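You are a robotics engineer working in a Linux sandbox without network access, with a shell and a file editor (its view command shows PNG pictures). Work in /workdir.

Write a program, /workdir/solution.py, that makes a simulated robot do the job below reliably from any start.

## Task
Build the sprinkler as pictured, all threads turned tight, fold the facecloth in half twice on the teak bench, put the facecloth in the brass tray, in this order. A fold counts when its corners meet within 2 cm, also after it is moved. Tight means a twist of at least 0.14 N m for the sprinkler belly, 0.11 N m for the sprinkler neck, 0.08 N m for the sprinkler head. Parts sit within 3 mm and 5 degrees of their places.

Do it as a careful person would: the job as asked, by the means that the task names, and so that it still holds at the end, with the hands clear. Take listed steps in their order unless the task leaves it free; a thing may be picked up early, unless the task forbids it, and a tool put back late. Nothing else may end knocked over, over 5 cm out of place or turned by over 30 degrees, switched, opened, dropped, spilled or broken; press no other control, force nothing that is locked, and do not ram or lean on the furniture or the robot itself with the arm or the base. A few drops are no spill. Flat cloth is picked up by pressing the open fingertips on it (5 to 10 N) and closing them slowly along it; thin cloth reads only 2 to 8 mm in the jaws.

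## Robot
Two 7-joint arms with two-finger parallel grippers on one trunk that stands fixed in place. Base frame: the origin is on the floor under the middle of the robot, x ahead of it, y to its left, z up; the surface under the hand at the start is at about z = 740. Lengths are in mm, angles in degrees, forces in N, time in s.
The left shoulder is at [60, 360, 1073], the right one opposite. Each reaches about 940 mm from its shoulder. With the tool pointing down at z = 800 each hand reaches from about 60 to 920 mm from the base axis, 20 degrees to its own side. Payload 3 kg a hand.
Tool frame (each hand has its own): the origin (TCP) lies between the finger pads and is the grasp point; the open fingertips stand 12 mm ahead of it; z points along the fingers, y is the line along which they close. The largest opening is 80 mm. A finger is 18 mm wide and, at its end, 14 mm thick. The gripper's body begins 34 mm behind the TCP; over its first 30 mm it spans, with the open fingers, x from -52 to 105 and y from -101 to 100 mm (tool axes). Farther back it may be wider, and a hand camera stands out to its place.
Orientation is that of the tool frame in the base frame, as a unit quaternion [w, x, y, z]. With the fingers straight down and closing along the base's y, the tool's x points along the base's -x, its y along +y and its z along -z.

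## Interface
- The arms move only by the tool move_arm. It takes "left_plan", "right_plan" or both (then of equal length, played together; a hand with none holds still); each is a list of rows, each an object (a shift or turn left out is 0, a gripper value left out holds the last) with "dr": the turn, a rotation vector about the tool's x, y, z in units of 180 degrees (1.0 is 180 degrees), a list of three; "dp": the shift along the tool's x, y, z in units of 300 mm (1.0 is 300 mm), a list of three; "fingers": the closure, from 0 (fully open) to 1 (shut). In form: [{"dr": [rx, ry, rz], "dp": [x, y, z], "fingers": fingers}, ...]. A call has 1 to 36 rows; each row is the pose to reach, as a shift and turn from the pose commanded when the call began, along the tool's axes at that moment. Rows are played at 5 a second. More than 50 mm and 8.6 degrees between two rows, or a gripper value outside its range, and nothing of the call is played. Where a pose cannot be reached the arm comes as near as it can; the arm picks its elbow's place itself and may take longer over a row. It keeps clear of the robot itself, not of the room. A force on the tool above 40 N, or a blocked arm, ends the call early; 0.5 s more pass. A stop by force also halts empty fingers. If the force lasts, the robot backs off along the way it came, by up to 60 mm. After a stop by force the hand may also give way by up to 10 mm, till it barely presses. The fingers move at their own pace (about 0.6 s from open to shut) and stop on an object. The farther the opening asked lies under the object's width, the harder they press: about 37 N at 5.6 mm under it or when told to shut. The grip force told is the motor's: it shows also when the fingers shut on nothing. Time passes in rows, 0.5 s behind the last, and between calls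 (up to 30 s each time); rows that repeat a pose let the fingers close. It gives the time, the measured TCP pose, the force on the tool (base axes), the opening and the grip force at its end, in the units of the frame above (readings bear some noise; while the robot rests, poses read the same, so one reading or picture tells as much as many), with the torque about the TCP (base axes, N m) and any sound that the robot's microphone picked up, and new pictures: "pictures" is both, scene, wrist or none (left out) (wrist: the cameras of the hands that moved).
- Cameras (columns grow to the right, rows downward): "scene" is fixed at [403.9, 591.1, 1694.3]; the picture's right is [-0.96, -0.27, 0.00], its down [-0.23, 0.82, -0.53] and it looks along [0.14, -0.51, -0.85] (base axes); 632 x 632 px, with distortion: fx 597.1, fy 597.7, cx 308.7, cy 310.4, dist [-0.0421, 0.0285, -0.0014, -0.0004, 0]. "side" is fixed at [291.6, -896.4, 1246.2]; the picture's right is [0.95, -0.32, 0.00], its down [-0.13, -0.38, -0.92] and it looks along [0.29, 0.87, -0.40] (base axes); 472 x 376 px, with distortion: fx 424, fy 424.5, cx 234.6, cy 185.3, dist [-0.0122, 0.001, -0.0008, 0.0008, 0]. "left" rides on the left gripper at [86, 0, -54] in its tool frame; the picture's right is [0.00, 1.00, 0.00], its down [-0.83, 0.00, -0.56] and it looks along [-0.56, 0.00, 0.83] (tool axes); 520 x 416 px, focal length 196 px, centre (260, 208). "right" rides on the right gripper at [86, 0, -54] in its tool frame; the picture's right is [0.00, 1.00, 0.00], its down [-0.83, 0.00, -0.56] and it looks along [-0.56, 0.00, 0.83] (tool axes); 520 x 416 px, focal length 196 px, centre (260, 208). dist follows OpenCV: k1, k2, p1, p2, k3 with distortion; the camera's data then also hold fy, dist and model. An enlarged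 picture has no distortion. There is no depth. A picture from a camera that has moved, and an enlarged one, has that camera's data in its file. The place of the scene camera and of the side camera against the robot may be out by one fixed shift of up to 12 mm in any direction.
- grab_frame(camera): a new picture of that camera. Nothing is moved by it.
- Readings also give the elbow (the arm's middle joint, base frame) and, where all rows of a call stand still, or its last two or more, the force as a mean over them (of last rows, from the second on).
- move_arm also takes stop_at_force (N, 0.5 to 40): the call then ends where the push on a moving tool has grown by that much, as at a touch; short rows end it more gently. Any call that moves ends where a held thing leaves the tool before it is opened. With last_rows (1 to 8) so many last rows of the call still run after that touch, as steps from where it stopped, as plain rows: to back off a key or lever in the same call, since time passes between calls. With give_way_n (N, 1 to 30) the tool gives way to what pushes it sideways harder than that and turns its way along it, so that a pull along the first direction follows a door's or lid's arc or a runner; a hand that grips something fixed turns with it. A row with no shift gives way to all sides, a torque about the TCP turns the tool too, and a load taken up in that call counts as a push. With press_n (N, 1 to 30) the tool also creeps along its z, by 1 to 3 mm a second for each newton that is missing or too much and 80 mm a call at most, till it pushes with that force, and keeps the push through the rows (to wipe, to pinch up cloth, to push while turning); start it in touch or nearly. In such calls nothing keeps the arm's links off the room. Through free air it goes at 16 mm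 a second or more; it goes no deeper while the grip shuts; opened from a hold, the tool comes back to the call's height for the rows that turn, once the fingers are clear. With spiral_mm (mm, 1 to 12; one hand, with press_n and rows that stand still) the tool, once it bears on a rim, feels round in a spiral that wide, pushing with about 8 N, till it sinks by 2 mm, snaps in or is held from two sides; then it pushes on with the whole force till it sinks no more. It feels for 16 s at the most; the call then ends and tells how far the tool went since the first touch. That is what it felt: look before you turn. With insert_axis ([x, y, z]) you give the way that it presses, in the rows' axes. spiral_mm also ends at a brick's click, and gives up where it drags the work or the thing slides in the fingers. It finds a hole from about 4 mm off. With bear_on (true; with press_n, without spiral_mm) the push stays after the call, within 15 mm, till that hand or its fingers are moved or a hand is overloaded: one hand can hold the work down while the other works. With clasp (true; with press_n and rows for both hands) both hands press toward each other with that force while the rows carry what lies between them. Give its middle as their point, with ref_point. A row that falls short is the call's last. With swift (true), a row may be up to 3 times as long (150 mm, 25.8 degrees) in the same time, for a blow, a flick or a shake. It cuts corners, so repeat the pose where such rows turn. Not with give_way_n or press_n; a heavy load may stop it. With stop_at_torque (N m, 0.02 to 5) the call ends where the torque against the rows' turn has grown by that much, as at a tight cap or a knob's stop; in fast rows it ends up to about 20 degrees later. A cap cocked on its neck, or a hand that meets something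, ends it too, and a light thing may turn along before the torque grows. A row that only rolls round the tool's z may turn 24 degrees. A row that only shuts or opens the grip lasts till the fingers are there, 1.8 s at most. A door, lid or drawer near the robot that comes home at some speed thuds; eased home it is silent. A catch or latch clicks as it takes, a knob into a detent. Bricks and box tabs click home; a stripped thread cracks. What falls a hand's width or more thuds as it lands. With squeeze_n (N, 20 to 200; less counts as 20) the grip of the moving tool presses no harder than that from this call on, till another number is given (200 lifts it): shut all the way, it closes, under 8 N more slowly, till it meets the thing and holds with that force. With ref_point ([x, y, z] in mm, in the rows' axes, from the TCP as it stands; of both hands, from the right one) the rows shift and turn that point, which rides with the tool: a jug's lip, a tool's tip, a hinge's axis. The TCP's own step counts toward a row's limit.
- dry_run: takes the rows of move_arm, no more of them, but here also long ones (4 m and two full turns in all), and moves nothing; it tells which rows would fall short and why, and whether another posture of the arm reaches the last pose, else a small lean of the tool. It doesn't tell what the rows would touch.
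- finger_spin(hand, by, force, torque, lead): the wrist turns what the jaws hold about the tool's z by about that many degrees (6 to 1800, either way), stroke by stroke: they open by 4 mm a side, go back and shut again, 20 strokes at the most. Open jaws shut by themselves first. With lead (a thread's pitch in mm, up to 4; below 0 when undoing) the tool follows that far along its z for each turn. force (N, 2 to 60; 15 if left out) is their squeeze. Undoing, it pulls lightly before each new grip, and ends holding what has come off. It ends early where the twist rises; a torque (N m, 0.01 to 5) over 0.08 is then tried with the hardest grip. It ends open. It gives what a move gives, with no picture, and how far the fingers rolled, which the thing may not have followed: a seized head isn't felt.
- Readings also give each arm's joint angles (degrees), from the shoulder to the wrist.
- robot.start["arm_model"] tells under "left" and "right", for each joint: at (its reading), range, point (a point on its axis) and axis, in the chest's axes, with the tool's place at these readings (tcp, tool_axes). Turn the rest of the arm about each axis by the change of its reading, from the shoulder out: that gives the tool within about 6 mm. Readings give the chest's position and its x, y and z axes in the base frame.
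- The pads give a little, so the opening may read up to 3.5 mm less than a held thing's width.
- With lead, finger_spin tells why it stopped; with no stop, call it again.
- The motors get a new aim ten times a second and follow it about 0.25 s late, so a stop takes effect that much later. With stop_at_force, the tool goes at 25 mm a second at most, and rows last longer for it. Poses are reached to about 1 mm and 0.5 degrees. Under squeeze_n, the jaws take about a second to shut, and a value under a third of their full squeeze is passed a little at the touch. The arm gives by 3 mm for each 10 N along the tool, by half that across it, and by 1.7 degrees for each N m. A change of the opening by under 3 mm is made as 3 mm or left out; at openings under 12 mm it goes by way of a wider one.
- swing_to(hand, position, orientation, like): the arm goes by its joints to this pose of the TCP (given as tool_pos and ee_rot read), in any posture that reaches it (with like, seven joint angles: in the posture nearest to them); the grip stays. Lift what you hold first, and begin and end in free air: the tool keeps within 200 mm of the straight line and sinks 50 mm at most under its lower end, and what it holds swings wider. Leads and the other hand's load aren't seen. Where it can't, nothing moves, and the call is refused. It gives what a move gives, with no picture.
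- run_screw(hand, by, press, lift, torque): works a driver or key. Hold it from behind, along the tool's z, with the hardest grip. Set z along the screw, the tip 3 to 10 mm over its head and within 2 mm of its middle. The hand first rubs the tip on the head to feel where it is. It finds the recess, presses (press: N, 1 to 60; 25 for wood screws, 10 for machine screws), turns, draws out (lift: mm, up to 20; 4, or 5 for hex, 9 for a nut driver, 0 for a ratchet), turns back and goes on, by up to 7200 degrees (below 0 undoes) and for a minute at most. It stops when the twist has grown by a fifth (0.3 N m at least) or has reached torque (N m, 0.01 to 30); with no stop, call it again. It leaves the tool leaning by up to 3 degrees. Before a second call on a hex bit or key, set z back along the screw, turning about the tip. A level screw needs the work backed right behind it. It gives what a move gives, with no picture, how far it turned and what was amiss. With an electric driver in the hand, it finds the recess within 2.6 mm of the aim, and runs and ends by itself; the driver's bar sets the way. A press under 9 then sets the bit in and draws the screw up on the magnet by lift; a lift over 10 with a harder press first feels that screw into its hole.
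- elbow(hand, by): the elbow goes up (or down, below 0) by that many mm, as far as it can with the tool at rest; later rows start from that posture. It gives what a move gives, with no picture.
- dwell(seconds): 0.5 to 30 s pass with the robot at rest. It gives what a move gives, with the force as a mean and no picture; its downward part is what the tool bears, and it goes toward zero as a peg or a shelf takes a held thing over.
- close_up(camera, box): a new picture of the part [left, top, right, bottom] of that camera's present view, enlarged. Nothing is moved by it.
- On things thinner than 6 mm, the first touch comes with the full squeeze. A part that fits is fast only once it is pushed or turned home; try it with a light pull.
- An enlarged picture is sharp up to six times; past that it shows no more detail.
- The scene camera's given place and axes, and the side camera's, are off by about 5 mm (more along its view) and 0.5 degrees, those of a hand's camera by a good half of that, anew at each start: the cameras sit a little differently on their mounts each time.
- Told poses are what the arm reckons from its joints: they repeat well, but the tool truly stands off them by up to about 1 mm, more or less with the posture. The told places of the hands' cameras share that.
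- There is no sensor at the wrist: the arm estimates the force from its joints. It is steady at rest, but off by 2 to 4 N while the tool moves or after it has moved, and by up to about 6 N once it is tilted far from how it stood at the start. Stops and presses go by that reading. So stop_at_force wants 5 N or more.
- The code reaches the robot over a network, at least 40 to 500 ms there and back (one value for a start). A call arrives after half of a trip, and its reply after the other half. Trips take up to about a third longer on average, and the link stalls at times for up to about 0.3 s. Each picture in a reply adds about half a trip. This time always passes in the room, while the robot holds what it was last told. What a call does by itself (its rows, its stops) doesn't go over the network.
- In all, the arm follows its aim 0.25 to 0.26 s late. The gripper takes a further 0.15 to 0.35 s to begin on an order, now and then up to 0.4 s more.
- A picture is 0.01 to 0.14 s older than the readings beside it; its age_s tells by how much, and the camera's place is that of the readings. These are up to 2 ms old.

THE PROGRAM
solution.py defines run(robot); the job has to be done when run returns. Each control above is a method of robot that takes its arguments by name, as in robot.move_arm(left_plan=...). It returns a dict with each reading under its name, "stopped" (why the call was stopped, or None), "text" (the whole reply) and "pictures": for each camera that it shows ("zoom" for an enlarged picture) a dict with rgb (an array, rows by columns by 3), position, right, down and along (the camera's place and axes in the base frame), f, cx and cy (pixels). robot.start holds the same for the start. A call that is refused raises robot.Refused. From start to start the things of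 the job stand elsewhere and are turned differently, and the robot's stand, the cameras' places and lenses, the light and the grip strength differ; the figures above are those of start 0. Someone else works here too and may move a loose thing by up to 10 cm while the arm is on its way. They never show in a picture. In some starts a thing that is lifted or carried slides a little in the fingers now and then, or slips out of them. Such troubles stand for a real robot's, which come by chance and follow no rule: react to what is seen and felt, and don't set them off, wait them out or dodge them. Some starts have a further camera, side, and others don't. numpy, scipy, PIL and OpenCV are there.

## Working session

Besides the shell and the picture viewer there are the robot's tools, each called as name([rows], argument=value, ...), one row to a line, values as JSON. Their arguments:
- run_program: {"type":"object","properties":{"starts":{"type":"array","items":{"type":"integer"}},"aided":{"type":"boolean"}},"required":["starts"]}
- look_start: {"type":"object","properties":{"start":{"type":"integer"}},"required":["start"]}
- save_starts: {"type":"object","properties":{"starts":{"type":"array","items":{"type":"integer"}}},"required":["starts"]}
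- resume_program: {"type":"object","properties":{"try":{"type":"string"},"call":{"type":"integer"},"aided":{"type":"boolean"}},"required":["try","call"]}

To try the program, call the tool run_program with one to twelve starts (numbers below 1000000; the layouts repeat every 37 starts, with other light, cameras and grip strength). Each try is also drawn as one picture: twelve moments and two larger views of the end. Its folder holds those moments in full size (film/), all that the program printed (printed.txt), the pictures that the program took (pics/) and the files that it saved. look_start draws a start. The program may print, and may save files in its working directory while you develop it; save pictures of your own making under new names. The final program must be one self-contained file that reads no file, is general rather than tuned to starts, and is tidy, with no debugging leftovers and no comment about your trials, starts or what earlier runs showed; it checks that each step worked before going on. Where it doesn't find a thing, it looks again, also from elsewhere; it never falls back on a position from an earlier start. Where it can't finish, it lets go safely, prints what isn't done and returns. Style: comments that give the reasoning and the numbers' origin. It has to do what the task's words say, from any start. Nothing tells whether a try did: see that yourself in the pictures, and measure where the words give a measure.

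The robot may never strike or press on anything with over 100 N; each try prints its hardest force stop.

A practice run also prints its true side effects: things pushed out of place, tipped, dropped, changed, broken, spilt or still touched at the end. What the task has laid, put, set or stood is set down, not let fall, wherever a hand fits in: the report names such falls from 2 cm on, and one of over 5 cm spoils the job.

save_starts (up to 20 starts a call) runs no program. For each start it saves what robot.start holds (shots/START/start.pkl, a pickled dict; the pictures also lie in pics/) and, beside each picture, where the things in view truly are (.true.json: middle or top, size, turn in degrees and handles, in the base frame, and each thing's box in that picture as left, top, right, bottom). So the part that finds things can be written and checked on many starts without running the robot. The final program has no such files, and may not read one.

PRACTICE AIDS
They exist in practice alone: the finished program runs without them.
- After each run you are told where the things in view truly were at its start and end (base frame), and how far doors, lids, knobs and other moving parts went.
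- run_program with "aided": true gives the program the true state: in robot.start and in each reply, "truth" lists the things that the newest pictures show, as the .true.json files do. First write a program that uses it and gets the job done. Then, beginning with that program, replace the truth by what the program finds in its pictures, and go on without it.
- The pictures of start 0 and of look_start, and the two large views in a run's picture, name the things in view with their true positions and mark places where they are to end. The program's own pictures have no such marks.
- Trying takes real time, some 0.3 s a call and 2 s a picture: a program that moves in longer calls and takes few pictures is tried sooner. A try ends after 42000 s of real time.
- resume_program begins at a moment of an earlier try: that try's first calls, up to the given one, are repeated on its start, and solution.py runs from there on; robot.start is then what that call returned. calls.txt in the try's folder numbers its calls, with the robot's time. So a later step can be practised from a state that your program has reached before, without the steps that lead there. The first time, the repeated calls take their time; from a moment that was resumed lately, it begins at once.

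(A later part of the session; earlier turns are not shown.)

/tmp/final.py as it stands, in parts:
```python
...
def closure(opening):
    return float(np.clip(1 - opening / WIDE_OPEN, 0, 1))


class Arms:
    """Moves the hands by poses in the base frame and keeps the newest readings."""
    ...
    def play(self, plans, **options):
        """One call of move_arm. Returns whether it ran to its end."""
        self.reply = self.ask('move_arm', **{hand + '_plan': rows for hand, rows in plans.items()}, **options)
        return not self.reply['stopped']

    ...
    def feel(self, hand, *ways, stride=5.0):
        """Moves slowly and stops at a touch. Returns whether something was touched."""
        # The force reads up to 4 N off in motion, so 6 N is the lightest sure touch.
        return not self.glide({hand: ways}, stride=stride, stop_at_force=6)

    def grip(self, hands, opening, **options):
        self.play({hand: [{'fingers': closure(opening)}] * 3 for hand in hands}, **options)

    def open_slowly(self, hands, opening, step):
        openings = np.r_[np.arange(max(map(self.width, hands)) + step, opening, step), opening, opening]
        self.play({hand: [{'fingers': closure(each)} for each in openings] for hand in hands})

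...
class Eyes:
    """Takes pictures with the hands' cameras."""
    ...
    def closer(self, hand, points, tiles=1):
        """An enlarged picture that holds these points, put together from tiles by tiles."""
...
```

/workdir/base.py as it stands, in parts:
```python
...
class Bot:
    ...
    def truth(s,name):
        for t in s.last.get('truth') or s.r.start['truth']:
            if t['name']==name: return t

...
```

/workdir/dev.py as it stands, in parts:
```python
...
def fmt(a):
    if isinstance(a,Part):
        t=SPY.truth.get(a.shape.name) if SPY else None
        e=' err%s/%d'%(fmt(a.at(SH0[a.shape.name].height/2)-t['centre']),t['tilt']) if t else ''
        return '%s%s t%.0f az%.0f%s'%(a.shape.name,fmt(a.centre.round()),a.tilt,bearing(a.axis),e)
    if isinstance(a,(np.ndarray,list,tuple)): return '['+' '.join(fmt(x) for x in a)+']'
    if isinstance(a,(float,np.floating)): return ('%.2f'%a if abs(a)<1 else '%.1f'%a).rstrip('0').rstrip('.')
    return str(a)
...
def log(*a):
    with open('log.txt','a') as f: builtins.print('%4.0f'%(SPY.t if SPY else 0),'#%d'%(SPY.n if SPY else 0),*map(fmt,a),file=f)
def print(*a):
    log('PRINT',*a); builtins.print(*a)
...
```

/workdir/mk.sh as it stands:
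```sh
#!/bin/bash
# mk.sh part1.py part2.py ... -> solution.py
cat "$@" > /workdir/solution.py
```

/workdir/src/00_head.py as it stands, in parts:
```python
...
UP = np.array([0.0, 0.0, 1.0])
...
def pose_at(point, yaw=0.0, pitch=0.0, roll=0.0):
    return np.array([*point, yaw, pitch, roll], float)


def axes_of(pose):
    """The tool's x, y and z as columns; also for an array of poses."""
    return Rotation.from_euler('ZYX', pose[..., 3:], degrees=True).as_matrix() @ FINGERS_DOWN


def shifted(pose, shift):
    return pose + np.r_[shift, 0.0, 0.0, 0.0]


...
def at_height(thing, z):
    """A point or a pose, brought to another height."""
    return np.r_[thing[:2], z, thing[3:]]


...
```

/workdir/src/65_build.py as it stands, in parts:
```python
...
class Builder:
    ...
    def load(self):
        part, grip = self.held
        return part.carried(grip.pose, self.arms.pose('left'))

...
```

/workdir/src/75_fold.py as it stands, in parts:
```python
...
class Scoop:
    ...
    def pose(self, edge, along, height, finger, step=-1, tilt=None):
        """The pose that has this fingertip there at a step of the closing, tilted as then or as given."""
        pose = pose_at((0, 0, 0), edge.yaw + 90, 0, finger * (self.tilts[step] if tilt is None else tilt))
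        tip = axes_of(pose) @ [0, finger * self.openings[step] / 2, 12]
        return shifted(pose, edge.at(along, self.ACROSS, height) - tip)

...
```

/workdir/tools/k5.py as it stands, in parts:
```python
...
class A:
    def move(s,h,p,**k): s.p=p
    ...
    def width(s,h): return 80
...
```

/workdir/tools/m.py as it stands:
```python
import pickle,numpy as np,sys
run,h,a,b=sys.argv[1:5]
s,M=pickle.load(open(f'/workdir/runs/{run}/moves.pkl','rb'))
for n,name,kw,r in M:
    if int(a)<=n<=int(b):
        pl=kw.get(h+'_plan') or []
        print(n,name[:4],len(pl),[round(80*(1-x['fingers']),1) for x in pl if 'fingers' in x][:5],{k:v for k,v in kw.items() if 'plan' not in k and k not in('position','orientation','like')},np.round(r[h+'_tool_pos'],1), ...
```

View /workdir/v/a.png

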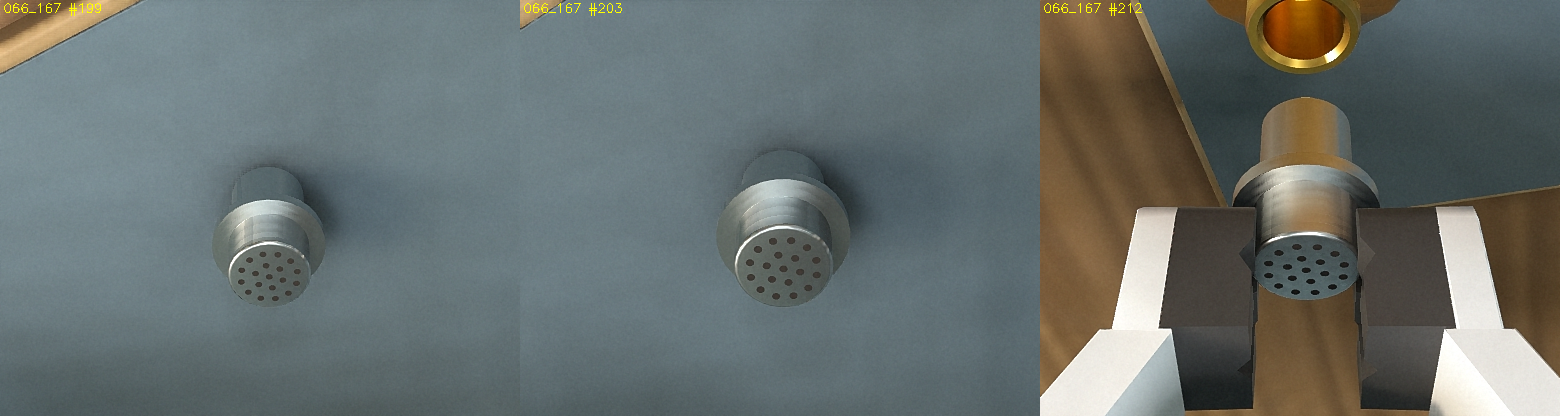

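```bash
cd /workdir && cat > e31.py <<'EOF'
@guarded
def run(R):
    A=Arms(R); p=A.pose('left')
    for k in range(14):
        A.grip(['left'],0); print(k,A.width('left'),(A.reply['stopped'] or '')[:90])
        A.open_slowly(['left'],27,4)
        A.move('left',shifted(p,[0.8*np.cos(k),0.8*np.sin(k),-0.3*(k%4)]))
EOF
./mk.sh src/*.py dev.py ef.py e31.py
```

```text
(no output)
```

resume_program(try="066_start167", call=205, aided=true)

```text
start 167: the program ran to its end; ended at 449 s after 42 calls; force stops 1, the hardest at 97 N; side effects: none; picture: runs/067_start167/film.png
truly, at the start (base frame, mm): sprinkler foot middle [611.0, 182.0, 769.0], turned 84.0 degrees; sieve thimble middle [461.0, 193.0, 762.0], turned -104.0 degrees; petal collar middle [652.0, 355.0, 755.0], turned 98.0 degrees; sprinkler belly middle [599.0, 298.0, 776.0], turned 98.0 degrees; sprinkler neck middle [504.0, 309.0, 761.0], turned -73.0 degrees; sprinkler head middle [374.0, 240.0, 753.0], turned -64.0 degrees; facecloth middle [620.0, -386.0, 761.0], its own corners [[599.0, -289.0, 771.0], [687.0, -291.0, 743.0], [655.0, -347.0, 754.0], [504.0, -419.0, 747.0]], 26% lying open; teak bench top [733.0, 128.0, 740.0], turned -90.0 degrees; towel tray top [561.0, 16.0, 744.0], turned -92.0 degrees; sprinkler board middle [538.0, 257.0, 745.0], turned -90.0 degrees; sprinkler leaflet middle [862.0, 92.0, 873.0], turned -102.0 degrees; brass tray middle [561.0, 16.0, 749.0], turned -92.0 degrees
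truly, at the end (base frame, mm): sprinkler foot middle [615.0, 181.0, 769.0], turned -36.0 degrees; sieve thimble middle [461.0, 194.0, 762.0], turned -111.0 degrees; petal collar middle [652.0, 355.0, 755.0], turned 98.0 degrees; sprinkler belly middle [615.0, 181.0, 816.0], turned 145.0 degrees; sprinkler neck middle [504.0, 309.0, 761.0], turned -72.0 degrees; sprinkler head middle [374.0, 240.0, 753.0], turned -64.0 degrees; facecloth middle [620.0, -386.0, 761.0], its own corners [[599.0, -289.0, 771.0], [687.0, -291.0, 743.0], [655.0, -347.0, 754.0], [504.0, -419.0, 747.0]], 26% lying open; teak bench top [733.0, 128.0, 740.0], turned -90.0 degrees; towel tray top [561.0, 16.0, 744.0], turned -92.0 degrees; sprinkler board middle [538.0, 257.0, 745.0], turned -90.0 degrees; brass tray middle [561.0, 16.0, 749.0], turned -92.0 degrees; sprinkler leaflet middle [862.0, 92.0, 873.0], turned -102.0 degrees
0 12.7 stopped in row 2 (left hand): the force on the tool passed its limit at 97 N (the readings
1 13.0 
2 13.0 
3 13.0 
4 13.0 
5 13.0 
6 13.0 
7 12.7 
8 13.0 
9 12.7 
10 13.0 
11 13.0 
12 13.0 
13 12.7
```

```bash
cd /workdir && cat > e31.py <<'EOF'
import re
@guarded
def run(R):
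    A=Arms(R); p=A.pose('left'); rng=np.random.default_rng(0); out={0:[],1:[]}; off=np.zeros(3); d=off
    for k in range(120):
        slow=k%2==0
        if slow: A.play({'left':[{'fingers':closure(w)} for w in np.r_[np.arange(23.5,6,-3.5),0,0]]})
        else: A.grip(['left'],0)
        m=re.search(r'limit at (\d+)',A.reply['stopped'] or '')
        if A.reply['stopped']: print(k,slow,fmt(d),m[1] if m else A.reply['stopped'][:70])
        if not 11<A.width('left')<15: print('width',k,A.width('left')); break
        A.open_slowly(['left'],27,4)
        new=np.r_[rng.uniform(-1.3,1.3,2),0]; d=new-off; off=new
        A.move('left',shifted(p,axes_of(p)@off))
EOF
./mk.sh src/*.py dev.py ef.py e31.py
```

```text
(no output)
```

resume_program(try="066_start167", call=205, aided=true)

```text
start 167: the program ran to its end; ended at 1040 s after 360 calls; force stops 1, the hardest at 150 N; side effects: none; picture: runs/068_start167/film.png
truly, at the start (base frame, mm): sprinkler foot middle [611.0, 182.0, 769.0], turned 84.0 degrees; sieve thimble middle [461.0, 193.0, 762.0], turned -104.0 degrees; petal collar middle [652.0, 355.0, 755.0], turned 98.0 degrees; sprinkler belly middle [599.0, 298.0, 776.0], turned 98.0 degrees; sprinkler neck middle [504.0, 309.0, 761.0], turned -73.0 degrees; sprinkler head middle [374.0, 240.0, 753.0], turned -64.0 degrees; facecloth middle [620.0, -386.0, 761.0], its own corners [[599.0, -289.0, 771.0], [687.0, -291.0, 743.0], [655.0, -347.0, 754.0], [504.0, -419.0, 747.0]], 26% lying open; teak bench top [733.0, 128.0, 740.0], turned -90.0 degrees; towel tray top [561.0, 16.0, 744.0], turned -92.0 degrees; sprinkler board middle [538.0, 257.0, 745.0], turned -90.0 degrees; sprinkler leaflet middle [862.0, 92.0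, 873.0], turned -102.0 degrees; brass tray middle [561.0, 16.0, 749.0], turned -92.0 degrees
truly, at the end (base frame, mm): sprinkler foot middle [615.0, 181.0, 769.0], turned -36.0 degrees; sieve thimble middle [460.0, 193.0, 762.0], turned -112.0 degrees; petal collar middle [652.0, 355.0, 755.0], turned 98.0 degrees; sprinkler belly middle [615.0, 181.0, 816.0], turned 145.0 degrees; sprinkler neck middle [504.0, 309.0, 761.0], turned -72.0 degrees; sprinkler head middle [374.0, 240.0, 753.0], turned -64.0 degrees; facecloth middle [620.0, -386.0, 761.0], its own corners [[599.0, -289.0, 771.0], [687.0, -291.0, 743.0], [655.0, -347.0, 754.0], [504.0, -419.0, 747.0]], 26% lying open; teak bench top [733.0, 128.0, 740.0], turned -90.0 degrees; towel tray top [561.0, 16.0, 744.0], turned -92.0 degrees; sprinkler board middle [538.0, 257.0, 745.0], turned -90.0 degrees; brass tray middle [561.0, 16.0, 749.0], turned -92.0 degrees; sprinkler leaflet middle [862.0, 92.0, 873.0], turned -102.0 degrees
0 True [0 0 0] 150
```

```bash
cd /workdir && python3 tools/m.py 068_start167 left 1 5; cat > e31.py <<'EOF'
import re
@guarded
def run(R):
    A=Arms(R); E=Eyes(A); p=A.pose('left')
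    box=p[:3]+np.array([[-15,-15,-25],[15,15,0]])
    for w in (23.5,20,16.5,13,9.5,0):
        A.grip(['left'],w); E.closer('left',box); t=R.truth['thimble']
        print(w,A.width('left'),fmt(A.pose('left')-p),fmt(np.array(A.reply['left_contact_force'])@axes_of(p)),(A.reply['stopped'] or '')[:80],t['centre'],t['tilt'])
EOF
./mk.sh src/*.py dev.py ef.py e31.py
```

```text
1 move 7 [23.5, 20.0, 16.5, 13.0, 9.5] {} [461.6 194.6 780.4] w 12.7 g 30.1 F [ 0. -1. -1.] stopped in row 7 (left hand): the force on the tool passed its limit at 150 N (the reading
2 move 5 [16.7, 20.7, 24.7, 27.0, 27.0] {} [461.3 195.  780.4] w 27.8 g 0.0 F [ 0. -1. -1.] 
3 move 1 [] {} [462.2 192.8 780.5] w 27.8 g 0.1 F [-0. -1. -0.] 
4 move 3 [0.0, 0.0, 0.0] {} [462.1 192.9 780.4] w 12.7 g 30.1 F [-0. -1. -0.] 
5 move 5 [16.7, 20.7, 24.7, 27.0, 27.0] {} [461.9 193.1 780.1] w 27.8 g 0.0 F [-0. -2. -1.] 
```

resume_program(try="066_start167", call=205, aided=true)

```text
start 167: the program ran to its end; ended at 385 s after 12 calls; force stops 0; side effects: sprinkler sieve is still touched; picture: runs/069_start167/film.png
truly, at the start (base frame, mm): sprinkler foot middle [611.0, 182.0, 769.0], turned 84.0 degrees; sieve thimble middle [461.0, 193.0, 762.0], turned -104.0 degrees; petal collar middle [652.0, 355.0, 755.0], turned 98.0 degrees; sprinkler belly middle [599.0, 298.0, 776.0], turned 98.0 degrees; sprinkler neck middle [504.0, 309.0, 761.0], turned -73.0 degrees; sprinkler head middle [374.0, 240.0, 753.0], turned -64.0 degrees; facecloth middle [620.0, -386.0, 761.0], its own corners [[599.0, -289.0, 771.0], [687.0, -291.0, 743.0], [655.0, -347.0, 754.0], [504.0, -419.0, 747.0]], 26% lying open; teak bench top [733.0, 128.0, 740.0], turned -90.0 degrees; towel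 tray top [561.0, 16.0, 744.0], turned -92.0 degrees; sprinkler board middle [538.0, 257.0, 745.0], turned -90.0 degrees; sprinkler leaflet middle [862.0, 92.0, 873.0], turned -102.0 degrees; brass tray middle [561.0, 16.0, 749.0], turned -92.0 degrees
truly, at the end (base frame, mm): sprinkler foot middle [615.0, 181.0, 769.0], turned -36.0 degrees; sieve thimble middle [461.0, 194.0, 762.0], turned -108.0 degrees; petal collar middle [652.0, 355.0, 755.0], turned 98.0 degrees; sprinkler belly middle [615.0, 181.0, 816.0], turned 145.0 degrees; sprinkler neck middle [504.0, 309.0, 761.0], turned -73.0 degrees; sprinkler head middle [374.0, 240.0, 753.0], turned -64.0 degrees; facecloth middle [620.0, -386.0, 761.0], its own corners [[599.0, -289.0, 771.0], [687.0, -291.0, 743.0], [655.0, -347.0, 754.0], [504.0, -419.0, 747.0]], 26% lying open; teak bench top [733.0, 128.0, 740.0], turned -90.0 degrees; towel tray top [561.0, 16.0, 744.0], turned -92.0 degrees; sprinkler board middle [538.0, 257.0, 745.0], turned -90.0 degrees; brass tray middle [561.0, 16.0, 749.0], turned -92.0 degrees; sprinkler leaflet middle [862.0, 92.0, 873.0], turned -102.0 degrees
23.5 24.0 [0.1 0.3 -0.5 0 -0.02 0.51] [1.5 -2.5 0.91]  [461.0, 193.0, 762.0] 0
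20 20.0 [0.1 0.3 -0.5 0 -0.02 0.51] [1.5 -2.5 0.91]  [461.0, 193.0, 762.0] 0
16.5 17.0 [0.1 0.3 -0.5 0 -0.02 0.51] [1.6 -2.4 0.91]  [461.0, 193.0, 762.0] 0
13 12.7 [0 0.5 0.3 0 -0.02 0.51] [-0.11 -0.75 0.1] stopped in row 3 (left hand): the held thing left the tool; the commanded pose i [461.0, 194.0, 762.0] 1
9.5 13.0 [0 0.4 0.3 0 -0.02 0.51] [0.06 -0.86 0.3]  [461.0, 194.0, 762.0] 1
0 12.7 [0 0.4 0.3 0 -0.02 0.51] [0.15 -0.91 0.4]  [461.0, 194.0, 762.0] 1
```

```bash
cd /workdir && cat > e31.py <<'EOF'
@guarded
def run(R):
    A=Arms(R); p=A.pose('left')
    A.move('left',shifted(p,[0,0,6])); A.move('left',shifted(p,[0,0,1.5])); print(fmt(A.pose('left')-p))
    A.grip(['left'],0)
    print(A.width('left'),fmt(A.pose('left')-p),fmt(np.array(A.reply['left_contact_force'])@axes_of(p)),(A.reply['stopped'] or '')[:80])
EOF
./mk.sh src/*.py dev.py ef.py e31.py; python3 - <<'EOF'
import pickle,numpy as np,glob
for d in sorted(glob.glob('/workdir/runs/06[46]_start*'))+['/workdir/runs/067_start167']:
    s,M=pickle.load(open(d+'/moves.pkl','rb')); out=[]
    for (n0,_,k0,r0),(n,name,kw,r) in zip(M,M[1:]):
        pl=kw.get('left_plan') or []
        if len(pl)==3 and pl[0]=={'fingers':1.0} and r['left_tool_pos'][2]<782 and 12<r['left_grip_width']<14: out.append(round(r['left_tool_pos'][2]-r0['left_tool_pos'][2],1))
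    print(d[-3:],out,end='; ')
EOF
```

```text
rt1 [0.3]; t13 [0.2]; t14 [0.3]; t15 [-0.2]; t16 [-0.1]; t21 [-0.4]; t26 [0.0]; t32 [0.0]; t33 [0.1]; rt6 [0.0]; rt7 []; rt8 [0.0]; 148 [-0.1]; 151 [0.0]; 158 [-0.5]; 165 [0.0]; 167 [0.1]; 168 [0.4]; 170 [0.2]; 174 [0.3]; 175 [0.2]; 178 [0.1]; 183 [0.3]; 184 [0.1]; 167 [0.0, -0.1, 0.0, -0.1, 0.2, 0.0, 0.0, -0.1, 0.0, 0.0, 0.0, 0.0, 0.0]; 
```

resume_program(try="066_start167", call=205, aided=true)

```text
start 167: the program ran to its end; ended at 379 s after 3 calls; force stops 0; side effects: sprinkler sieve is still touched; picture: runs/070_start167/film.png
truly, at the start (base frame, mm): sprinkler foot middle [611.0, 182.0, 769.0], turned 84.0 degrees; sieve thimble middle [461.0, 193.0, 762.0], turned -104.0 degrees; petal collar middle [652.0, 355.0, 755.0], turned 98.0 degrees; sprinkler belly middle [599.0, 298.0, 776.0], turned 98.0 degrees; sprinkler neck middle [504.0, 309.0, 761.0], turned -73.0 degrees; sprinkler head middle [374.0, 240.0, 753.0], turned -64.0 degrees; facecloth middle [620.0, -386.0, 761.0], its own corners [[599.0, -289.0, 771.0], [687.0, -291.0, 743.0], [655.0, -347.0, 754.0], [504.0, -419.0, 747.0]], 26% lying open; teak bench top [733.0, 128.0, 740.0], turned -90.0 degrees; towel tray top [561.0, 16.0, 744.0], turned -92.0 degrees; sprinkler board middle [538.0, 257.0, 745.0], turned -90.0 degrees; sprinkler leaflet middle [862.0, 92.0, 873.0], turned -102.0 degrees; brass tray middle [561.0, 16.0, 749.0], turned -92.0 degrees
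truly, at the end (base frame, mm): sprinkler foot middle [615.0, 181.0, 769.0], turned -36.0 degrees; sieve thimble middle [461.0, 193.0, 762.0], turned -104.0 degrees; petal collar middle [652.0, 355.0, 755.0], turned 98.0 degrees; sprinkler belly middle [615.0, 181.0, 816.0], turned 145.0 degrees; sprinkler neck middle [504.0, 309.0, 761.0], turned -73.0 degrees; sprinkler head middle [374.0, 240.0, 753.0], turned -64.0 degrees; facecloth middle [620.0, -386.0, 761.0], its own corners [[599.0, -289.0, 771.0], [687.0, -291.0, 743.0], [655.0, -347.0, 754.0], [504.0, -419.0, 747.0]], 26% lying open; teak bench top [733.0, 128.0, 740.0], turned -90.0 degrees; towel tray top [561.0, 16.0, 744.0], turned -92.0 degrees; sprinkler board middle [538.0, 257.0, 745.0], turned -90.0 degrees; brass tray middle [561.0, 16.0, 749.0], turned -92.0 degrees; sprinkler leaflet middle [862.0, 92.0, 873.0], turned -102.0 degrees
[-0.3 -0.1 1.8 0 0 0]
12.4 [-0.2 -0.1 1.8 0 -0.02 0.51] [1.3 0.61 -0.2]
```

```bash
cd /workdir && python3 - <<'EOF'
import json,glob
for s in range(37):
    T={}
    for f in glob.glob(f'shots/{s}/pics/*.true.json'):
        j=json.load(open(f)); j=j if isinstance(j,list) else j.get('things') or j
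        for t in j: T[t['name'].split()[-1]]=t
    t=T.get('thimble')
    if t and t['tilt']<2: print(s,t['centre'],'neck',T['neck']['tilt'],end=' | ')
EOF
grep -n "def top_grip" -A12 src/60_plan.py; grep -n "def travel" -A45 src/*.py | cut -d- -f3- | head -70
```

```text
0 [386.0, 296.0, 752.0] neck 0 | 2 [394.0, 394.0, 762.0] neck 96 | 3 [436.0, 353.0, 762.0] neck 96 | 4 [352.0, 147.0, 752.0] neck 96 | 5 [390.0, 397.0, 762.0] neck 96 | 6 [414.0, 325.0, 762.0] neck 96 | 7 [385.0, 373.0, 762.0] neck 96 | 9 [527.0, 280.0, 762.0] neck 96 | 10 [374.0, 358.0, 762.0] neck 96 | 12 [349.0, 272.0, 762.0] neck 96 | 15 [331.0, 338.0, 762.0] neck 96 | 16 [354.0, 310.0, 762.0] neck 91 | 17 [298.0, 382.0, 762.0] neck 96 | 18 [424.0, 267.0, 762.0] neck 96 | 19 [461.0, 193.0, 762.0] neck 96 | 20 [371.0, 403.0, 762.0] neck 96 | 21 [437.0, 447.0, 762.0] neck 94 | 22 [476.0, 377.0, 752.0] neck 96 | 24 [473.0, 315.0, 762.0] neck 96 | 25 [329.0, 326.0, 762.0] neck 96 | 26 [350.0, 293.0, 762.0] neck 96 | 27 [413.0, 395.0, 762.0] neck 0 | 28 [441.0, 326.0, 752.0] neck 96 | 29 [452.0, 275.0, 762.0] neck 96 | 30 [332.0, 453.0, 762.0] neck 96 | 31 [463.0, 401.0, 762.0] neck 0 | 32 [395.0, 361.0, 762.0] neck 0 | 33 [452.0, 320.0, 762.0] neck 96 | 34 [416.0, 244.0, 762.0] neck 96 | 36 [652.0, 425.0, 752.0] neck 96 | 25:def top_grip(part, step, yaw):
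26-    height, width = step.top_grip
27-    return Grip(pose_at(part.at(height), yaw), width, width + JAW_PLAY[0])
28-
29-
30-def plan_top_grip(arms, room, part, step):
31-    """The grip that takes an upright part from straight above, or None."""
32-    points = room.obstacles(part.shape.name)
33-    yaws = arm_heading('left', part.centre) + np.arange(UNWOUND, WOUND_UP, 7)
34-    for margin in MARGINS:
35-        for yaw in sorted(yaws, key=lambda yaw: abs(yaw - arms.pose('left')[3])):
36-            grip = top_grip(part, step, yaw)
37-            if (room.lets_in('left', grip.pose, grip.opening, points, margin)
src/50_room.py:122:def travel(arms, room, hand, goal, opening=None, load=None):
    """Takes the hand up, across and down to a pose."""
    widest = max(arms.width(hand), opening or 0)
    route = room.route(stance(arms, hand), goal, widest, load)
    for z in (BENCH, OVER_ALL):  # with the elbow up, or from high above, there may be a way
        if not route:
            arms.rise(hand, z)
            arms.raise_elbow(hand)
            route = room.route(stance(arms, hand), goal, widest, load)
    check(route, 'there was no clear way')
    first, *ways = route.ways
    if first[2] > arms.pose(hand)[2] + 1:
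        # A load is started gently: if the grip on it is poor, it slips before it is high.
        arms.move(hand, *[shifted(arms.pose(hand), UP * rise) for rise in (2, 5, 10, 17, 27) if load], first)
    arms.move(hand, *ways, at_height(goal, np.clip(LOOSE_TOP, goal[2], ways[-1][2])), opening=opening)
    if arms.pose(hand)[2] > goal[2] + 2 and arms.feel(hand, goal):
        raise Mishap('something was in the way')
```

```bash
cd /workdir && cat > e31.py <<'EOF'
import re
@guarded
def run(R):
    A=Arms(R); c=np.array(R.truth['thimble']['centre'],float); rng=np.random.default_rng(int(c[0]))
    p=pose_at(c+UP*17,90); A.move('left',at_height(p,1000),at_height(p,830),opening=27); A.feel('left',p)
    for k in range(130):
        q=p+np.r_[rng.uniform(-1.3,1.3,2),rng.uniform(-1,2),rng.uniform(-20,20),rng.uniform(-.4,.4,2)]
        A.move('left',q); z=A.pose('left')[2]-p[2]; d=(A.pose('left')-p)[:3]@axes_of(q)
        A.grip(['left'],0)
        m=re.search(r'limit at (\d+)',A.reply['stopped'] or '')
        log('K',d,A.pose('left')[3],A.width('left'),m[1] if m else 0)
        if A.reply['stopped']: print(k,fmt(d),m[1] if m else A.reply['stopped'][:70])
        if not 11<A.width('left')<21: print('width',k,A.width('left')); break
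        p[:2]=A.pose('left')[:2]
        A.open_slowly(['left'],27,4)
EOF
./mk.sh src/*.py dev.py ef.py e31.py
```

```text
(no output)
```

run_program(starts=[2,3,5,10,19,20,21,22], aided=true)

```text
start 2: the program ran to its end; ended at 831 s after 392 calls; force stops 3, the hardest at 62 N; side effects: none; picture: runs/071_start2/film.png
truly, at the start (base frame, mm): sprinkler foot middle [518.0, 261.0, 769.0], turned 10.0 degrees; sieve thimble middle [394.0, 394.0, 762.0], turned 51.0 degrees; petal collar middle [397.0, 349.0, 755.0], turned -93.0 degrees; sprinkler belly middle [638.0, 362.0, 786.0], turned -90.0 degrees; sprinkler neck middle [660.0, 236.0, 761.0], turned -8.0 degrees; sprinkler head middle [472.0, 376.0, 763.0], turned -154.0 degrees; facecloth middle [687.0, -294.0, 759.0], its own corners [[634.0, -196.0, 760.0], [725.0, -187.0, 743.0], [728.0, -241.0, 753.0], [582.0, -333.0, 750.0]], 28% lying open; teak bench top [733.0, 178.0, 740.0], turned -90.0 degrees; towel tray top [535.0, 10.0, 744.0], turned -75.0 degrees; sprinkler board middle [538.0, 307.0, 745.0], turned -90.0 degrees; brass tray middle [535.0, 10.0, 749.0], turned -75.0 degrees
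truly, at the end (base frame, mm): sprinkler foot middle [518.0, 261.0, 769.0], turned 10.0 degrees; sieve thimble middle [396.0, 395.0, 762.0], turned 46.0 degrees; petal collar middle [397.0, 349.0, 755.0], turned -93.0 degrees; sprinkler belly middle [638.0, 362.0, 786.0], turned -90.0 degrees; sprinkler neck middle [660.0, 236.0, 761.0], turned -6.0 degrees; sprinkler head middle [472.0, 376.0, 763.0], turned -154.0 degrees; facecloth middle [687.0, -294.0, 759.0], its own corners [[634.0, -196.0, 760.0], [725.0, -187.0, 743.0], [728.0, -241.0, 753.0], [582.0, -333.0, 750.0]], 28% lying open; teak bench top [733.0, 178.0, 740.0], turned -90.0 degrees; towel tray top [535.0, 10.0, 744.0], turned -75.0 degrees; sprinkler board middle [538.0, 307.0, 745.0], turned -90.0 degrees; brass tray middle [535.0, 10.0, 749.0], turned -75.0 degrees
30 [-0.84 -0.61 0.71] 62
58 [-0.07 0.13 1] 40
112 [-1.2 0.99 1.5] 42

start 3: the program ran to its end; ended at 742 s after 392 calls; force stops 5, the hardest at 66 N; side effects: none; picture: runs/071_start3/film.png
truly, at the start (base frame, mm): sprinkler foot middle [574.0, 222.0, 769.0], turned 83.0 degrees; sieve thimble middle [436.0, 353.0, 762.0], turned -24.0 degrees; petal collar middle [395.0, 175.0, 751.0], turned -55.0 degrees; sprinkler belly middle [660.0, 301.0, 776.0], turned -102.0 degrees; sprinkler neck middle [514.0, 320.0, 761.0], turned -154.0 degrees; sprinkler head middle [405.0, 266.0, 763.0], turned -143.0 degrees; facecloth middle [720.0, -393.0, 761.0], its own corners [[650.0, -307.0, 765.0], [737.0, -280.0, 743.0], [749.0, -327.0, 748.0], [624.0, -464.0, 745.0]], 27% lying open; teak bench top [733.0, 128.0, 740.0], turned -90.0 degrees; towel tray top [544.0, -35.0, 744.0], turned -72.0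 degrees; sprinkler board middle [550.0, 270.0, 745.0], turned -89.0 degrees; brass tray middle [544.0, -35.0, 749.0], turned -72.0 degrees; sprinkler leaflet middle [862.0, 198.0, 873.0], turned -86.0 degrees
truly, at the end (base frame, mm): sprinkler foot middle [574.0, 222.0, 769.0], turned 83.0 degrees; sieve thimble middle [433.0, 352.0, 762.0], turned -38.0 degrees; petal collar middle [394.0, 175.0, 751.0], turned -55.0 degrees; sprinkler belly middle [660.0, 301.0, 776.0], turned -102.0 degrees; sprinkler neck middle [514.0, 319.0, 761.0], turned -149.0 degrees; sprinkler head middle [405.0, 266.0, 763.0], turned -143.0 degrees; facecloth middle [720.0, -393.0, 761.0], its own corners [[650.0, -307.0, 765.0], [737.0, -280.0, 743.0], [749.0, -327.0, 748.0], [624.0, -464.0, 745.0]], 27% lying open; teak bench top [733.0, 128.0, 740.0], turned -90.0 degrees; towel tray top [544.0, -35.0, 744.0], turned -72.0 degrees; sprinkler board middle [550.0, 270.0, 745.0], turned -89.0 degrees; brass tray middle [544.0, -35.0, 749.0], turned -72.0 degrees; sprinkler leaflet middle [862.0, 198.0, 873.0], turned -86.0 degrees
0 [-0.43 0.7 1.1] 40
6 [0.13 0.99 0.81] 40
71 [0.91 0.2 -0.79] 66
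94 [0.26 -0.59 -0.8] 42
96 [-0.71 -1.5 0] 66

start 5: the program ran to its end; ended at 655 s after 392 calls; force stops 10, the hardest at 118 N; side effects: none; picture: runs/071_start5/film.png
truly, at the start (base frame, mm): sprinkler foot middle [505.0, 362.0, 769.0], turned -36.0 degrees; sieve thimble middle [390.0, 397.0, 762.0], turned -58.0 degrees; petal collar middle [365.0, 320.0, 755.0], turned 34.0 degrees; sprinkler belly middle [569.0, 269.0, 776.0], turned 14.0 degrees; sprinkler neck middle [384.0, 253.0, 761.0], turned 13.0 degrees; sprinkler head middle [302.0, 299.0, 763.0], turned -170.0 degrees; facecloth middle [597.0, -373.0, 760.0], its own corners [[558.0, -281.0, 775.0], [651.0, -269.0, 743.0], [641.0, -330.0, 765.0], [481.0, -411.0, 747.0]], 30% lying open; teak bench top [633.0, 178.0, 740.0], turned -90.0 degrees; towel tray top [452.0, 57.0, 744.0], turned -87.0 degrees; sprinkler leaflet middle [764.0, 133.0, 873.0], turned -81.0 degrees; sprinkler board middle [438.0, 307.0, 745.0], turned -90.0 degrees; brass tray middle [452.0, 57.0, 749.0], turned -87.0 degrees
truly, at the end (base frame, mm): sprinkler foot middle [505.0, 362.0, 769.0], turned -36.0 degrees; sieve thimble middle [397.0, 392.0, 762.0], turned -63.0 degrees; petal collar middle [365.0, 320.0, 755.0], turned 34.0 degrees; sprinkler belly middle [569.0, 269.0, 776.0], turned 14.0 degrees; sprinkler neck middle [384.0, 253.0, 761.0], turned 9.0 degrees; sprinkler head middle [302.0, 299.0, 763.0], turned -170.0 degrees; facecloth middle [597.0, -373.0, 760.0], its own corners [[558.0, -281.0, 775.0], [651.0, -269.0, 743.0], [641.0, -330.0, 765.0], [481.0, -411.0, 747.0]], 30% lying open; teak bench top [633.0, 178.0, 740.0], turned -90.0 degrees; towel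 tray top [452.0, 57.0, 744.0], turned -87.0 degrees; sprinkler board middle [438.0, 307.0, 745.0], turned -90.0 degrees; brass tray middle [452.0, 57.0, 749.0], turned -87.0 degrees; sprinkler leaflet middle [764.0, 133.0, 873.0], turned -81.0 degrees
4 [0.9 -1.1 1.1] 42
15 [0.35 1.3 -0.39] 54
21 [1.4 1.2 -0.81] 98
27 [0.92 0.81 0.9] 63
30 [-0.42 1.2 -0.59] 40
73 [-0.08 -1.2 -0.91] 65
96 [-0.61 0.52 -0.9] 118
106 [-0.77 0.21 1.1] 44
107 [-0.81 -0.43 -0.8] 73
120 [0.05 0.8 -1.1] 112

start 10: the program ran to its end; ended at 751 s after 392 calls; force stops 7, the hardest at 192 N; side effects: none; picture: runs/071_start10/film.png
truly, at the start (base frame, mm): sprinkler foot middle [508.0, 195.0, 769.0], turned -90.0 degrees; sieve thimble middle [374.0, 358.0, 762.0], turned 14.0 degrees; petal collar middle [423.0, 178.0, 755.0], turned 12.0 degrees; sprinkler belly middle [605.0, 258.0, 776.0], turned 52.0 degrees; sprinkler neck middle [510.0, 294.0, 761.0], turned -36.0 degrees; sprinkler head middle [374.0, 280.0, 763.0], turned -147.0 degrees; facecloth middle [660.0, -343.0, 761.0], its own corners [[595.0, -261.0, 769.0], [679.0, -233.0, 743.0], [692.0, -277.0, 746.0], [563.0, -405.0, 745.0]], 27% lying open; teak bench top [683.0, 128.0, 740.0], turned -90.0 degrees; towel tray top [525.0, -38.0, 744.0], turned -89.0 degrees; sprinkler board middle [488.0, 257.0, 745.0], turned -90.0 degrees; brass tray middle [525.0, -38.0, 749.0], turned -89.0 degrees; sprinkler leaflet middle [797.0, 40.0, 873.0], turned -95.0 degrees
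truly, at the end (base frame, mm): sprinkler foot middle [508.0, 195.0, 769.0], turned -90.0 degrees; sieve thimble middle [367.0, 356.0, 762.0], turned 20.0 degrees; petal collar middle [423.0, 178.0, 755.0], turned 12.0 degrees; sprinkler belly middle [605.0, 258.0, 776.0], turned 52.0 degrees; sprinkler neck middle [511.0, 294.0, 761.0], turned -41.0 degrees; sprinkler head middle [374.0, 280.0, 763.0], turned -147.0 degrees; facecloth middle [660.0, -343.0, 761.0], its own corners [[595.0, -261.0, 769.0], [679.0, -233.0, 743.0], [692.0, -277.0, 746.0], [563.0, -405.0, 745.0]], 27% lying open; teak bench top [683.0, 128.0, 740.0], turned -90.0 degrees; towel tray top [525.0, -38.0, 744.0], turned -89.0 degrees; sprinkler board middle [488.0, 257.0, 745.0], turned -90.0 degrees; brass tray middle [525.0, -38.0, 749.0], turned -89.0 degrees
8 [-0.16 -0.57 -1] 89
28 [0.2 0.12 1.1] 117
37 [-1.5 -0.66 -1.1] 70
46 [0.38 -0.92 -0.3] 152
52 [-1.4 0.06 1] 58
55 [0.62 0.47 0.4] 40
57 [-1.4 -1.2 -0.69] 192

start 19: the program ran to its end; ended at 673 s after 392 calls; force stops 5, the hardest at 46 N; side effects: none; picture: runs/071_start19/film.png
truly, at the start (base frame, mm): sprinkler foot middle [611.0, 182.0, 769.0], turned 84.0 degrees; sieve thimble middle [461.0, 193.0, 762.0], turned -104.0 degrees; petal collar middle [652.0, 355.0, 755.0], turned 98.0 degrees; sprinkler belly middle [599.0, 298.0, 776.0], turned 98.0 degrees; sprinkler neck middle [504.0, 309.0, 761.0], turned -73.0 degrees; sprinkler head middle [374.0, 240.0, 753.0], turned -64.0 degrees; facecloth middle [620.0, -386.0, 761.0], its own corners [[599.0, -289.0, 771.0], [687.0, -291.0, 743.0], [655.0, -347.0, 754.0], [504.0, -419.0, 747.0]], 26% lying open; teak bench top [733.0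, 128.0, 740.0], turned -90.0 degrees; towel tray top [561.0, 16.0, 744.0], turned -92.0 degrees; sprinkler board middle [538.0, 257.0, 745.0], turned -90.0 degrees; sprinkler leaflet middle [862.0, 92.0, 873.0], turned -102.0 degrees; brass tray middle [561.0, 16.0, 749.0], turned -92.0 degrees
truly, at the end (base frame, mm): sprinkler foot middle [611.0, 182.0, 769.0], turned 84.0 degrees; sieve thimble middle [456.0, 206.0, 762.0], turned -112.0 degrees; petal collar middle [652.0, 355.0, 755.0], turned 98.0 degrees; sprinkler belly middle [599.0, 298.0, 776.0], turned 98.0 degrees; sprinkler neck middle [504.0, 309.0, 761.0], turned -73.0 degrees; sprinkler head middle [374.0, 240.0, 753.0], turned -64.0 degrees; facecloth middle [620.0, -386.0, 761.0], its own corners [[599.0, -289.0, 771.0], [687.0, -291.0, 743.0], [655.0, -347.0, 754.0], [504.0, -419.0, 747.0]], 26% lying open; teak bench top [733.0, 128.0, 740.0], turned -90.0 degrees; towel tray top [561.0, 16.0, 744.0], turned -92.0 degrees; sprinkler board middle [538.0, 257.0, 745.0], turned -90.0 degrees; brass tray middle [561.0, 16.0, 749.0], turned -92.0 degrees; sprinkler leaflet middle [862.0, 92.0, 873.0], turned -102.0 degrees
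68 [0.26 -0.87 -1.3] 40
74 [0.65 1.3 -1] 45
85 [1 0.22 1.2] 40
96 [-0.11 -0.9 -1] 40

start 20: the program ran to its end; ended at 677 s after 392 calls; force stops 4, the hardest at 92 N; side effects: none; picture: runs/071_start20/film.png
truly, at the start (base frame, mm): sprinkler foot middle [527.0, 263.0, 769.0], turned -62.0 degrees; sieve thimble middle [371.0, 403.0, 762.0], turned 82.0 degrees; petal collar middle [334.0, 346.0, 755.0], turned -121.0 degrees; sprinkler belly middle [571.0, 362.0, 786.0], turned -90.0 degrees; sprinkler neck middle [453.0, 315.0, 761.0], turned -87.0 degrees; sprinkler head middle [334.0, 250.0, 763.0], turned 69.0 degrees; facecloth middle [662.0, -319.0, 761.0], its own corners [[640.0, -210.0, 769.0], [729.0, -224.0, 743.0], [719.0, -263.0, 749.0], [544.0, -341.0, 747.0]], 28% lying open; teak bench top [683.0, 178.0, 740.0], turned -90.0 degrees; towel tray top [489.0, 12.0, 744.0], turned -70.0 degrees; sprinkler board middle [471.0, 308.0, 745.0], turned -90.0 degrees; sprinkler leaflet middle [830.0, 147.0, 873.0], turned -83.0 degrees; brass tray middle [489.0, 12.0, 749.0], turned -70.0 degrees
truly, at the end (base frame, mm): sprinkler foot middle [527.0, 263.0, 769.0], turned -62.0 degrees; sieve thimble middle [374.0, 405.0, 762.0], turned 61.0 degrees; petal collar middle [334.0, 346.0, 755.0], turned -121.0 degrees; sprinkler belly middle [571.0, 362.0, 786.0], turned -90.0 degrees; sprinkler neck middle [453.0, 315.0, 761.0], turned -86.0 degrees; sprinkler head middle [334.0, 250.0, 763.0], turned 69.0 degrees; facecloth middle [662.0, -319.0, 761.0], its own corners [[640.0, -210.0, 769.0], [729.0, -224.0, 743.0], [719.0, -263.0, 749.0], [544.0, -341.0, 747.0]], 28% lying open; teak bench top [683.0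, 178.0, 740.0], turned -90.0 degrees; towel tray top [489.0, 12.0, 744.0], turned -70.0 degrees; sprinkler board middle [471.0, 308.0, 745.0], turned -90.0 degrees; brass tray middle [489.0, 12.0, 749.0], turned -70.0 degrees
12 [0.89 0.5 1.3] 40
13 [0.46 -1.5 1.3] 42
51 [-0.08 -1.2 -0.9] 92
115 [-1.1 0.01 1.1] 40

start 21: the program ran to its end; ended at 785 s after 392 calls; force stops 3, the hardest at 153 N; side effects: none; picture: runs/071_start21/film.png
truly, at the start (base frame, mm): sprinkler foot middle [495.0, 368.0, 769.0], turned -75.0 degrees; sieve thimble middle [437.0, 447.0, 762.0], turned -19.0 degrees; petal collar middle [511.0, 445.0, 755.0], turned -129.0 degrees; sprinkler belly middle [583.0, 423.0, 776.0], turned 159.0 degrees; sprinkler neck middle [578.0, 344.0, 763.0], turned 157.0 degrees; sprinkler head middle [403.0, 326.0, 763.0], turned 52.0 degrees; facecloth middle [681.0, -278.0, 761.0], its own corners [[667.0, -171.0, 768.0], [755.0, -194.0, 743.0], [740.0, -242.0, 747.0], [563.0, -284.0, 746.0]], 27% lying open; teak bench top [683.0, 228.0, 740.0], turned -90.0 degrees; towel tray top [480.0, 93.0, 744.0], turned -90.0 degrees; sprinkler board middle [488.0, 357.0, 745.0], turned -90.0 degrees; brass tray middle [480.0, 93.0, 749.0], turned -90.0 degrees; sprinkler leaflet middle [829.0, 282.0, 873.0], turned -86.0 degrees
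truly, at the end (base frame, mm): sprinkler foot middle [495.0, 368.0, 769.0], turned -75.0 degrees; sieve thimble middle [439.0, 455.0, 762.0], turned -5.0 degrees; petal collar middle [511.0, 445.0, 755.0], turned -129.0 degrees; sprinkler belly middle [583.0, 423.0, 776.0], turned 159.0 degrees; sprinkler neck middle [578.0, 344.0, 762.0], turned 156.0 degrees; sprinkler head middle [403.0, 326.0, 763.0], turned 52.0 degrees; facecloth middle [681.0, -278.0, 761.0], its own corners [[667.0, -171.0, 768.0], [755.0, -194.0, 743.0], [740.0, -242.0, 747.0], [563.0, -284.0, 746.0]], 27% lying open; teak bench top [683.0, 228.0, 740.0], turned -90.0 degrees; towel tray top [480.0, 93.0, 744.0], turned -90.0 degrees; sprinkler board middle [488.0, 357.0, 745.0], turned -90.0 degrees; brass tray middle [480.0, 93.0, 749.0], turned -90.0 degrees; sprinkler leaflet middle [829.0, 282.0, 873.0], turned -86.0 degrees
8 [-1.4 -0.92 -0.1] 153
28 [2 -1.5 -0.61] 109
38 [-0.4 -0.92 -0.9] 40

start 22: the program ran to its end; ended at 632 s after 392 calls; force stops 7, the hardest at 190 N; side effects: none; picture: runs/071_start22/film.png
truly, at the start (base frame, mm): sprinkler foot middle [613.0, 191.0, 769.0], turned 102.0 degrees; sieve thimble middle [476.0, 377.0, 752.0], turned -174.0 degrees; petal collar middle [451.0, 311.0, 755.0], turned -26.0 degrees; sprinkler belly middle [634.0, 291.0, 776.0], turned 128.0 degrees; sprinkler neck middle [552.0, 290.0, 761.0], turned 44.0 degrees; sprinkler head middle [483.0, 157.0, 763.0], turned 32.0 degrees; facecloth middle [652.0, -429.0, 761.0], its own corners [[619.0, -316.0, 768.0], [718.0, -334.0, 743.0], [704.0, -375.0, 751.0], [538.0, -450.0, 749.0]], 26% lying open; teak bench top [783.0, 128.0, 740.0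], turned -90.0 degrees; towel tray top [586.0, -40.0, 744.0], turned -98.0 degrees; sprinkler board middle [574.0, 258.0, 745.0], turned -88.0 degrees; brass tray middle [586.0, -40.0, 749.0], turned -98.0 degrees; sprinkler leaflet middle [941.0, 172.0, 873.0], turned -77.0 degrees
truly, at the end (base frame, mm): sprinkler foot middle [613.0, 191.0, 769.0], turned 102.0 degrees; sieve thimble middle [467.0, 372.0, 752.0], turned 163.0 degrees; petal collar middle [451.0, 311.0, 755.0], turned -26.0 degrees; sprinkler belly middle [633.0, 290.0, 776.0], turned 128.0 degrees; sprinkler neck middle [552.0, 290.0, 761.0], turned 48.0 degrees; sprinkler head middle [483.0, 156.0, 763.0], turned 32.0 degrees; facecloth middle [652.0, -429.0, 761.0], its own corners [[619.0, -316.0, 768.0], [718.0, -334.0, 743.0], [704.0, -375.0, 751.0], [538.0, -450.0, 749.0]], 26% lying open; teak bench top [783.0, 128.0, 740.0], turned -90.0 degrees; towel tray top [586.0, -40.0, 744.0], turned -98.0 degrees; sprinkler board middle [573.0, 258.0, 745.0], turned -88.0 degrees; brass tray middle [586.0, -40.0, 749.0], turned -98.0 degrees
52 [-0.55 -0.82 -1.3] 176
55 [0.76 -0.24 -1] 122
78 [-0.27 -0.16 1] 50
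79 [-0.45 0.05 -0.8] 147
103 [-1 1.4 0.11] 190
110 [1.3 0.33 -0.6] 179
116 [-0.87 1.2 0.9] 40
```

```bash
cd /workdir; cat > tools/sp.py <<'EOF'
import glob,re,sys,numpy as np
def arr(s): return np.array([float(x) if x not in('-','') else 0 for x in re.sub(r'[\[\]]','',s).split(' ')])
D=np.array([arr(l.split(' K ')[1].rstrip('\n')) for d in glob.glob(f'/workdir/runs/{sys.argv[1]}_start*') for l in open(d+'/log.txt') if ' K ' in l])
for z in np.arange(-1.6,2.4,0.25):
    m=(D[:,2]>=z)&(D[:,2]<z+.25); print('%.2f'%z,m.sum(),sorted(D[m,5][D[m,5]>0].astype(int).tolist()),'wide',(D[m,4]>14).sum())
EOF
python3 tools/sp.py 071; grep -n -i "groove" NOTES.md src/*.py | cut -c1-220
```

```text
-1.60 88 [] wide 0
-1.35 56 [40, 176] wide 0
-1.10 115 [40, 40, 45, 65, 70, 89, 92, 112, 118, 122] wide 0
-0.85 66 [42, 66, 73, 98, 109, 147, 192] wide 0
-0.60 81 [40, 54, 179] wide 0
-0.35 91 [152] wide 0
-0.10 87 [66, 153, 190] wide 0
0.15 62 [] wide 0
0.40 102 [40] wide 0
0.65 65 [40, 62] wide 1
0.90 54 [40, 40, 40, 40, 42, 44, 50, 58, 63, 117] wide 5
1.15 20 [40, 40, 42] wide 5
1.40 11 [42] wide 3
1.65 4 [] wide 4
1.90 3 [] wide 2
2.15 1 [] wide 1
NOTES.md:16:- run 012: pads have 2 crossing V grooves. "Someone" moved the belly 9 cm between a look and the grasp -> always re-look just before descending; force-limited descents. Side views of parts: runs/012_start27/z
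src/30_shapes.py:149:# the TCP's height over the part's bottom, with the part upright in the pads' grooves, and the
```

```bash
cd /workdir && sed -i 's/np.arange(-1.6,2.4,0.25)/np.arange(np.floor(D[:,2].min()),D[:,2].max(),0.25)/' tools/sp.py && python3 tools/sp.py 071 | head -8; cat > e31.py <<'EOF'
import re
@guarded
def run(R):
    A=Arms(R); c=np.array(R.truth['thimble']['centre'],float); rng=np.random.default_rng(int(c[0])); lo,hi,W=1,4,13; p=pose_at(c+UP*17,90)
    if round(c[0]) in (394,390,374,461): p=pose_at(np.array(R.truth['collar']['centre'],float)+UP*9,90); lo,hi,W=-1,3.5,29
    A.move('left',at_height(p,1000),at_height(p,830),opening=W+14); A.feel('left',p)
    for k in range(130):
        q=p+np.r_[rng.uniform(-1.3,1.3,2),rng.uniform(lo,hi),rng.uniform(-20,20),rng.uniform(-.4,.4,2)]
        A.move('left',q); d=(A.pose('left')-p)[:3]
        A.grip(['left'],0)
        m=re.search(r'limit at (\d+)',A.reply['stopped'] or '')
        log('K',d,W,A.width('left'),m[1] if m else 0)
        if not W-3<A.width('left')<W+8: print('width',k,A.width('left')); break
        p[:2]=A.pose('left')[:2]
        A.open_slowly(['left'],W+14,4)
EOF
./mk.sh src/*.py dev.py ef.py e31.py
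```

```text
-3.00 1 [] wide 0
-2.75 1 [] wide 0
-2.50 19 [] wide 0
-2.25 28 [] wide 0
-2.00 64 [] wide 0
-1.75 50 [] wide 0
-1.50 84 [40, 176] wide 0
-1.25 78 [70, 112] wide 0
```

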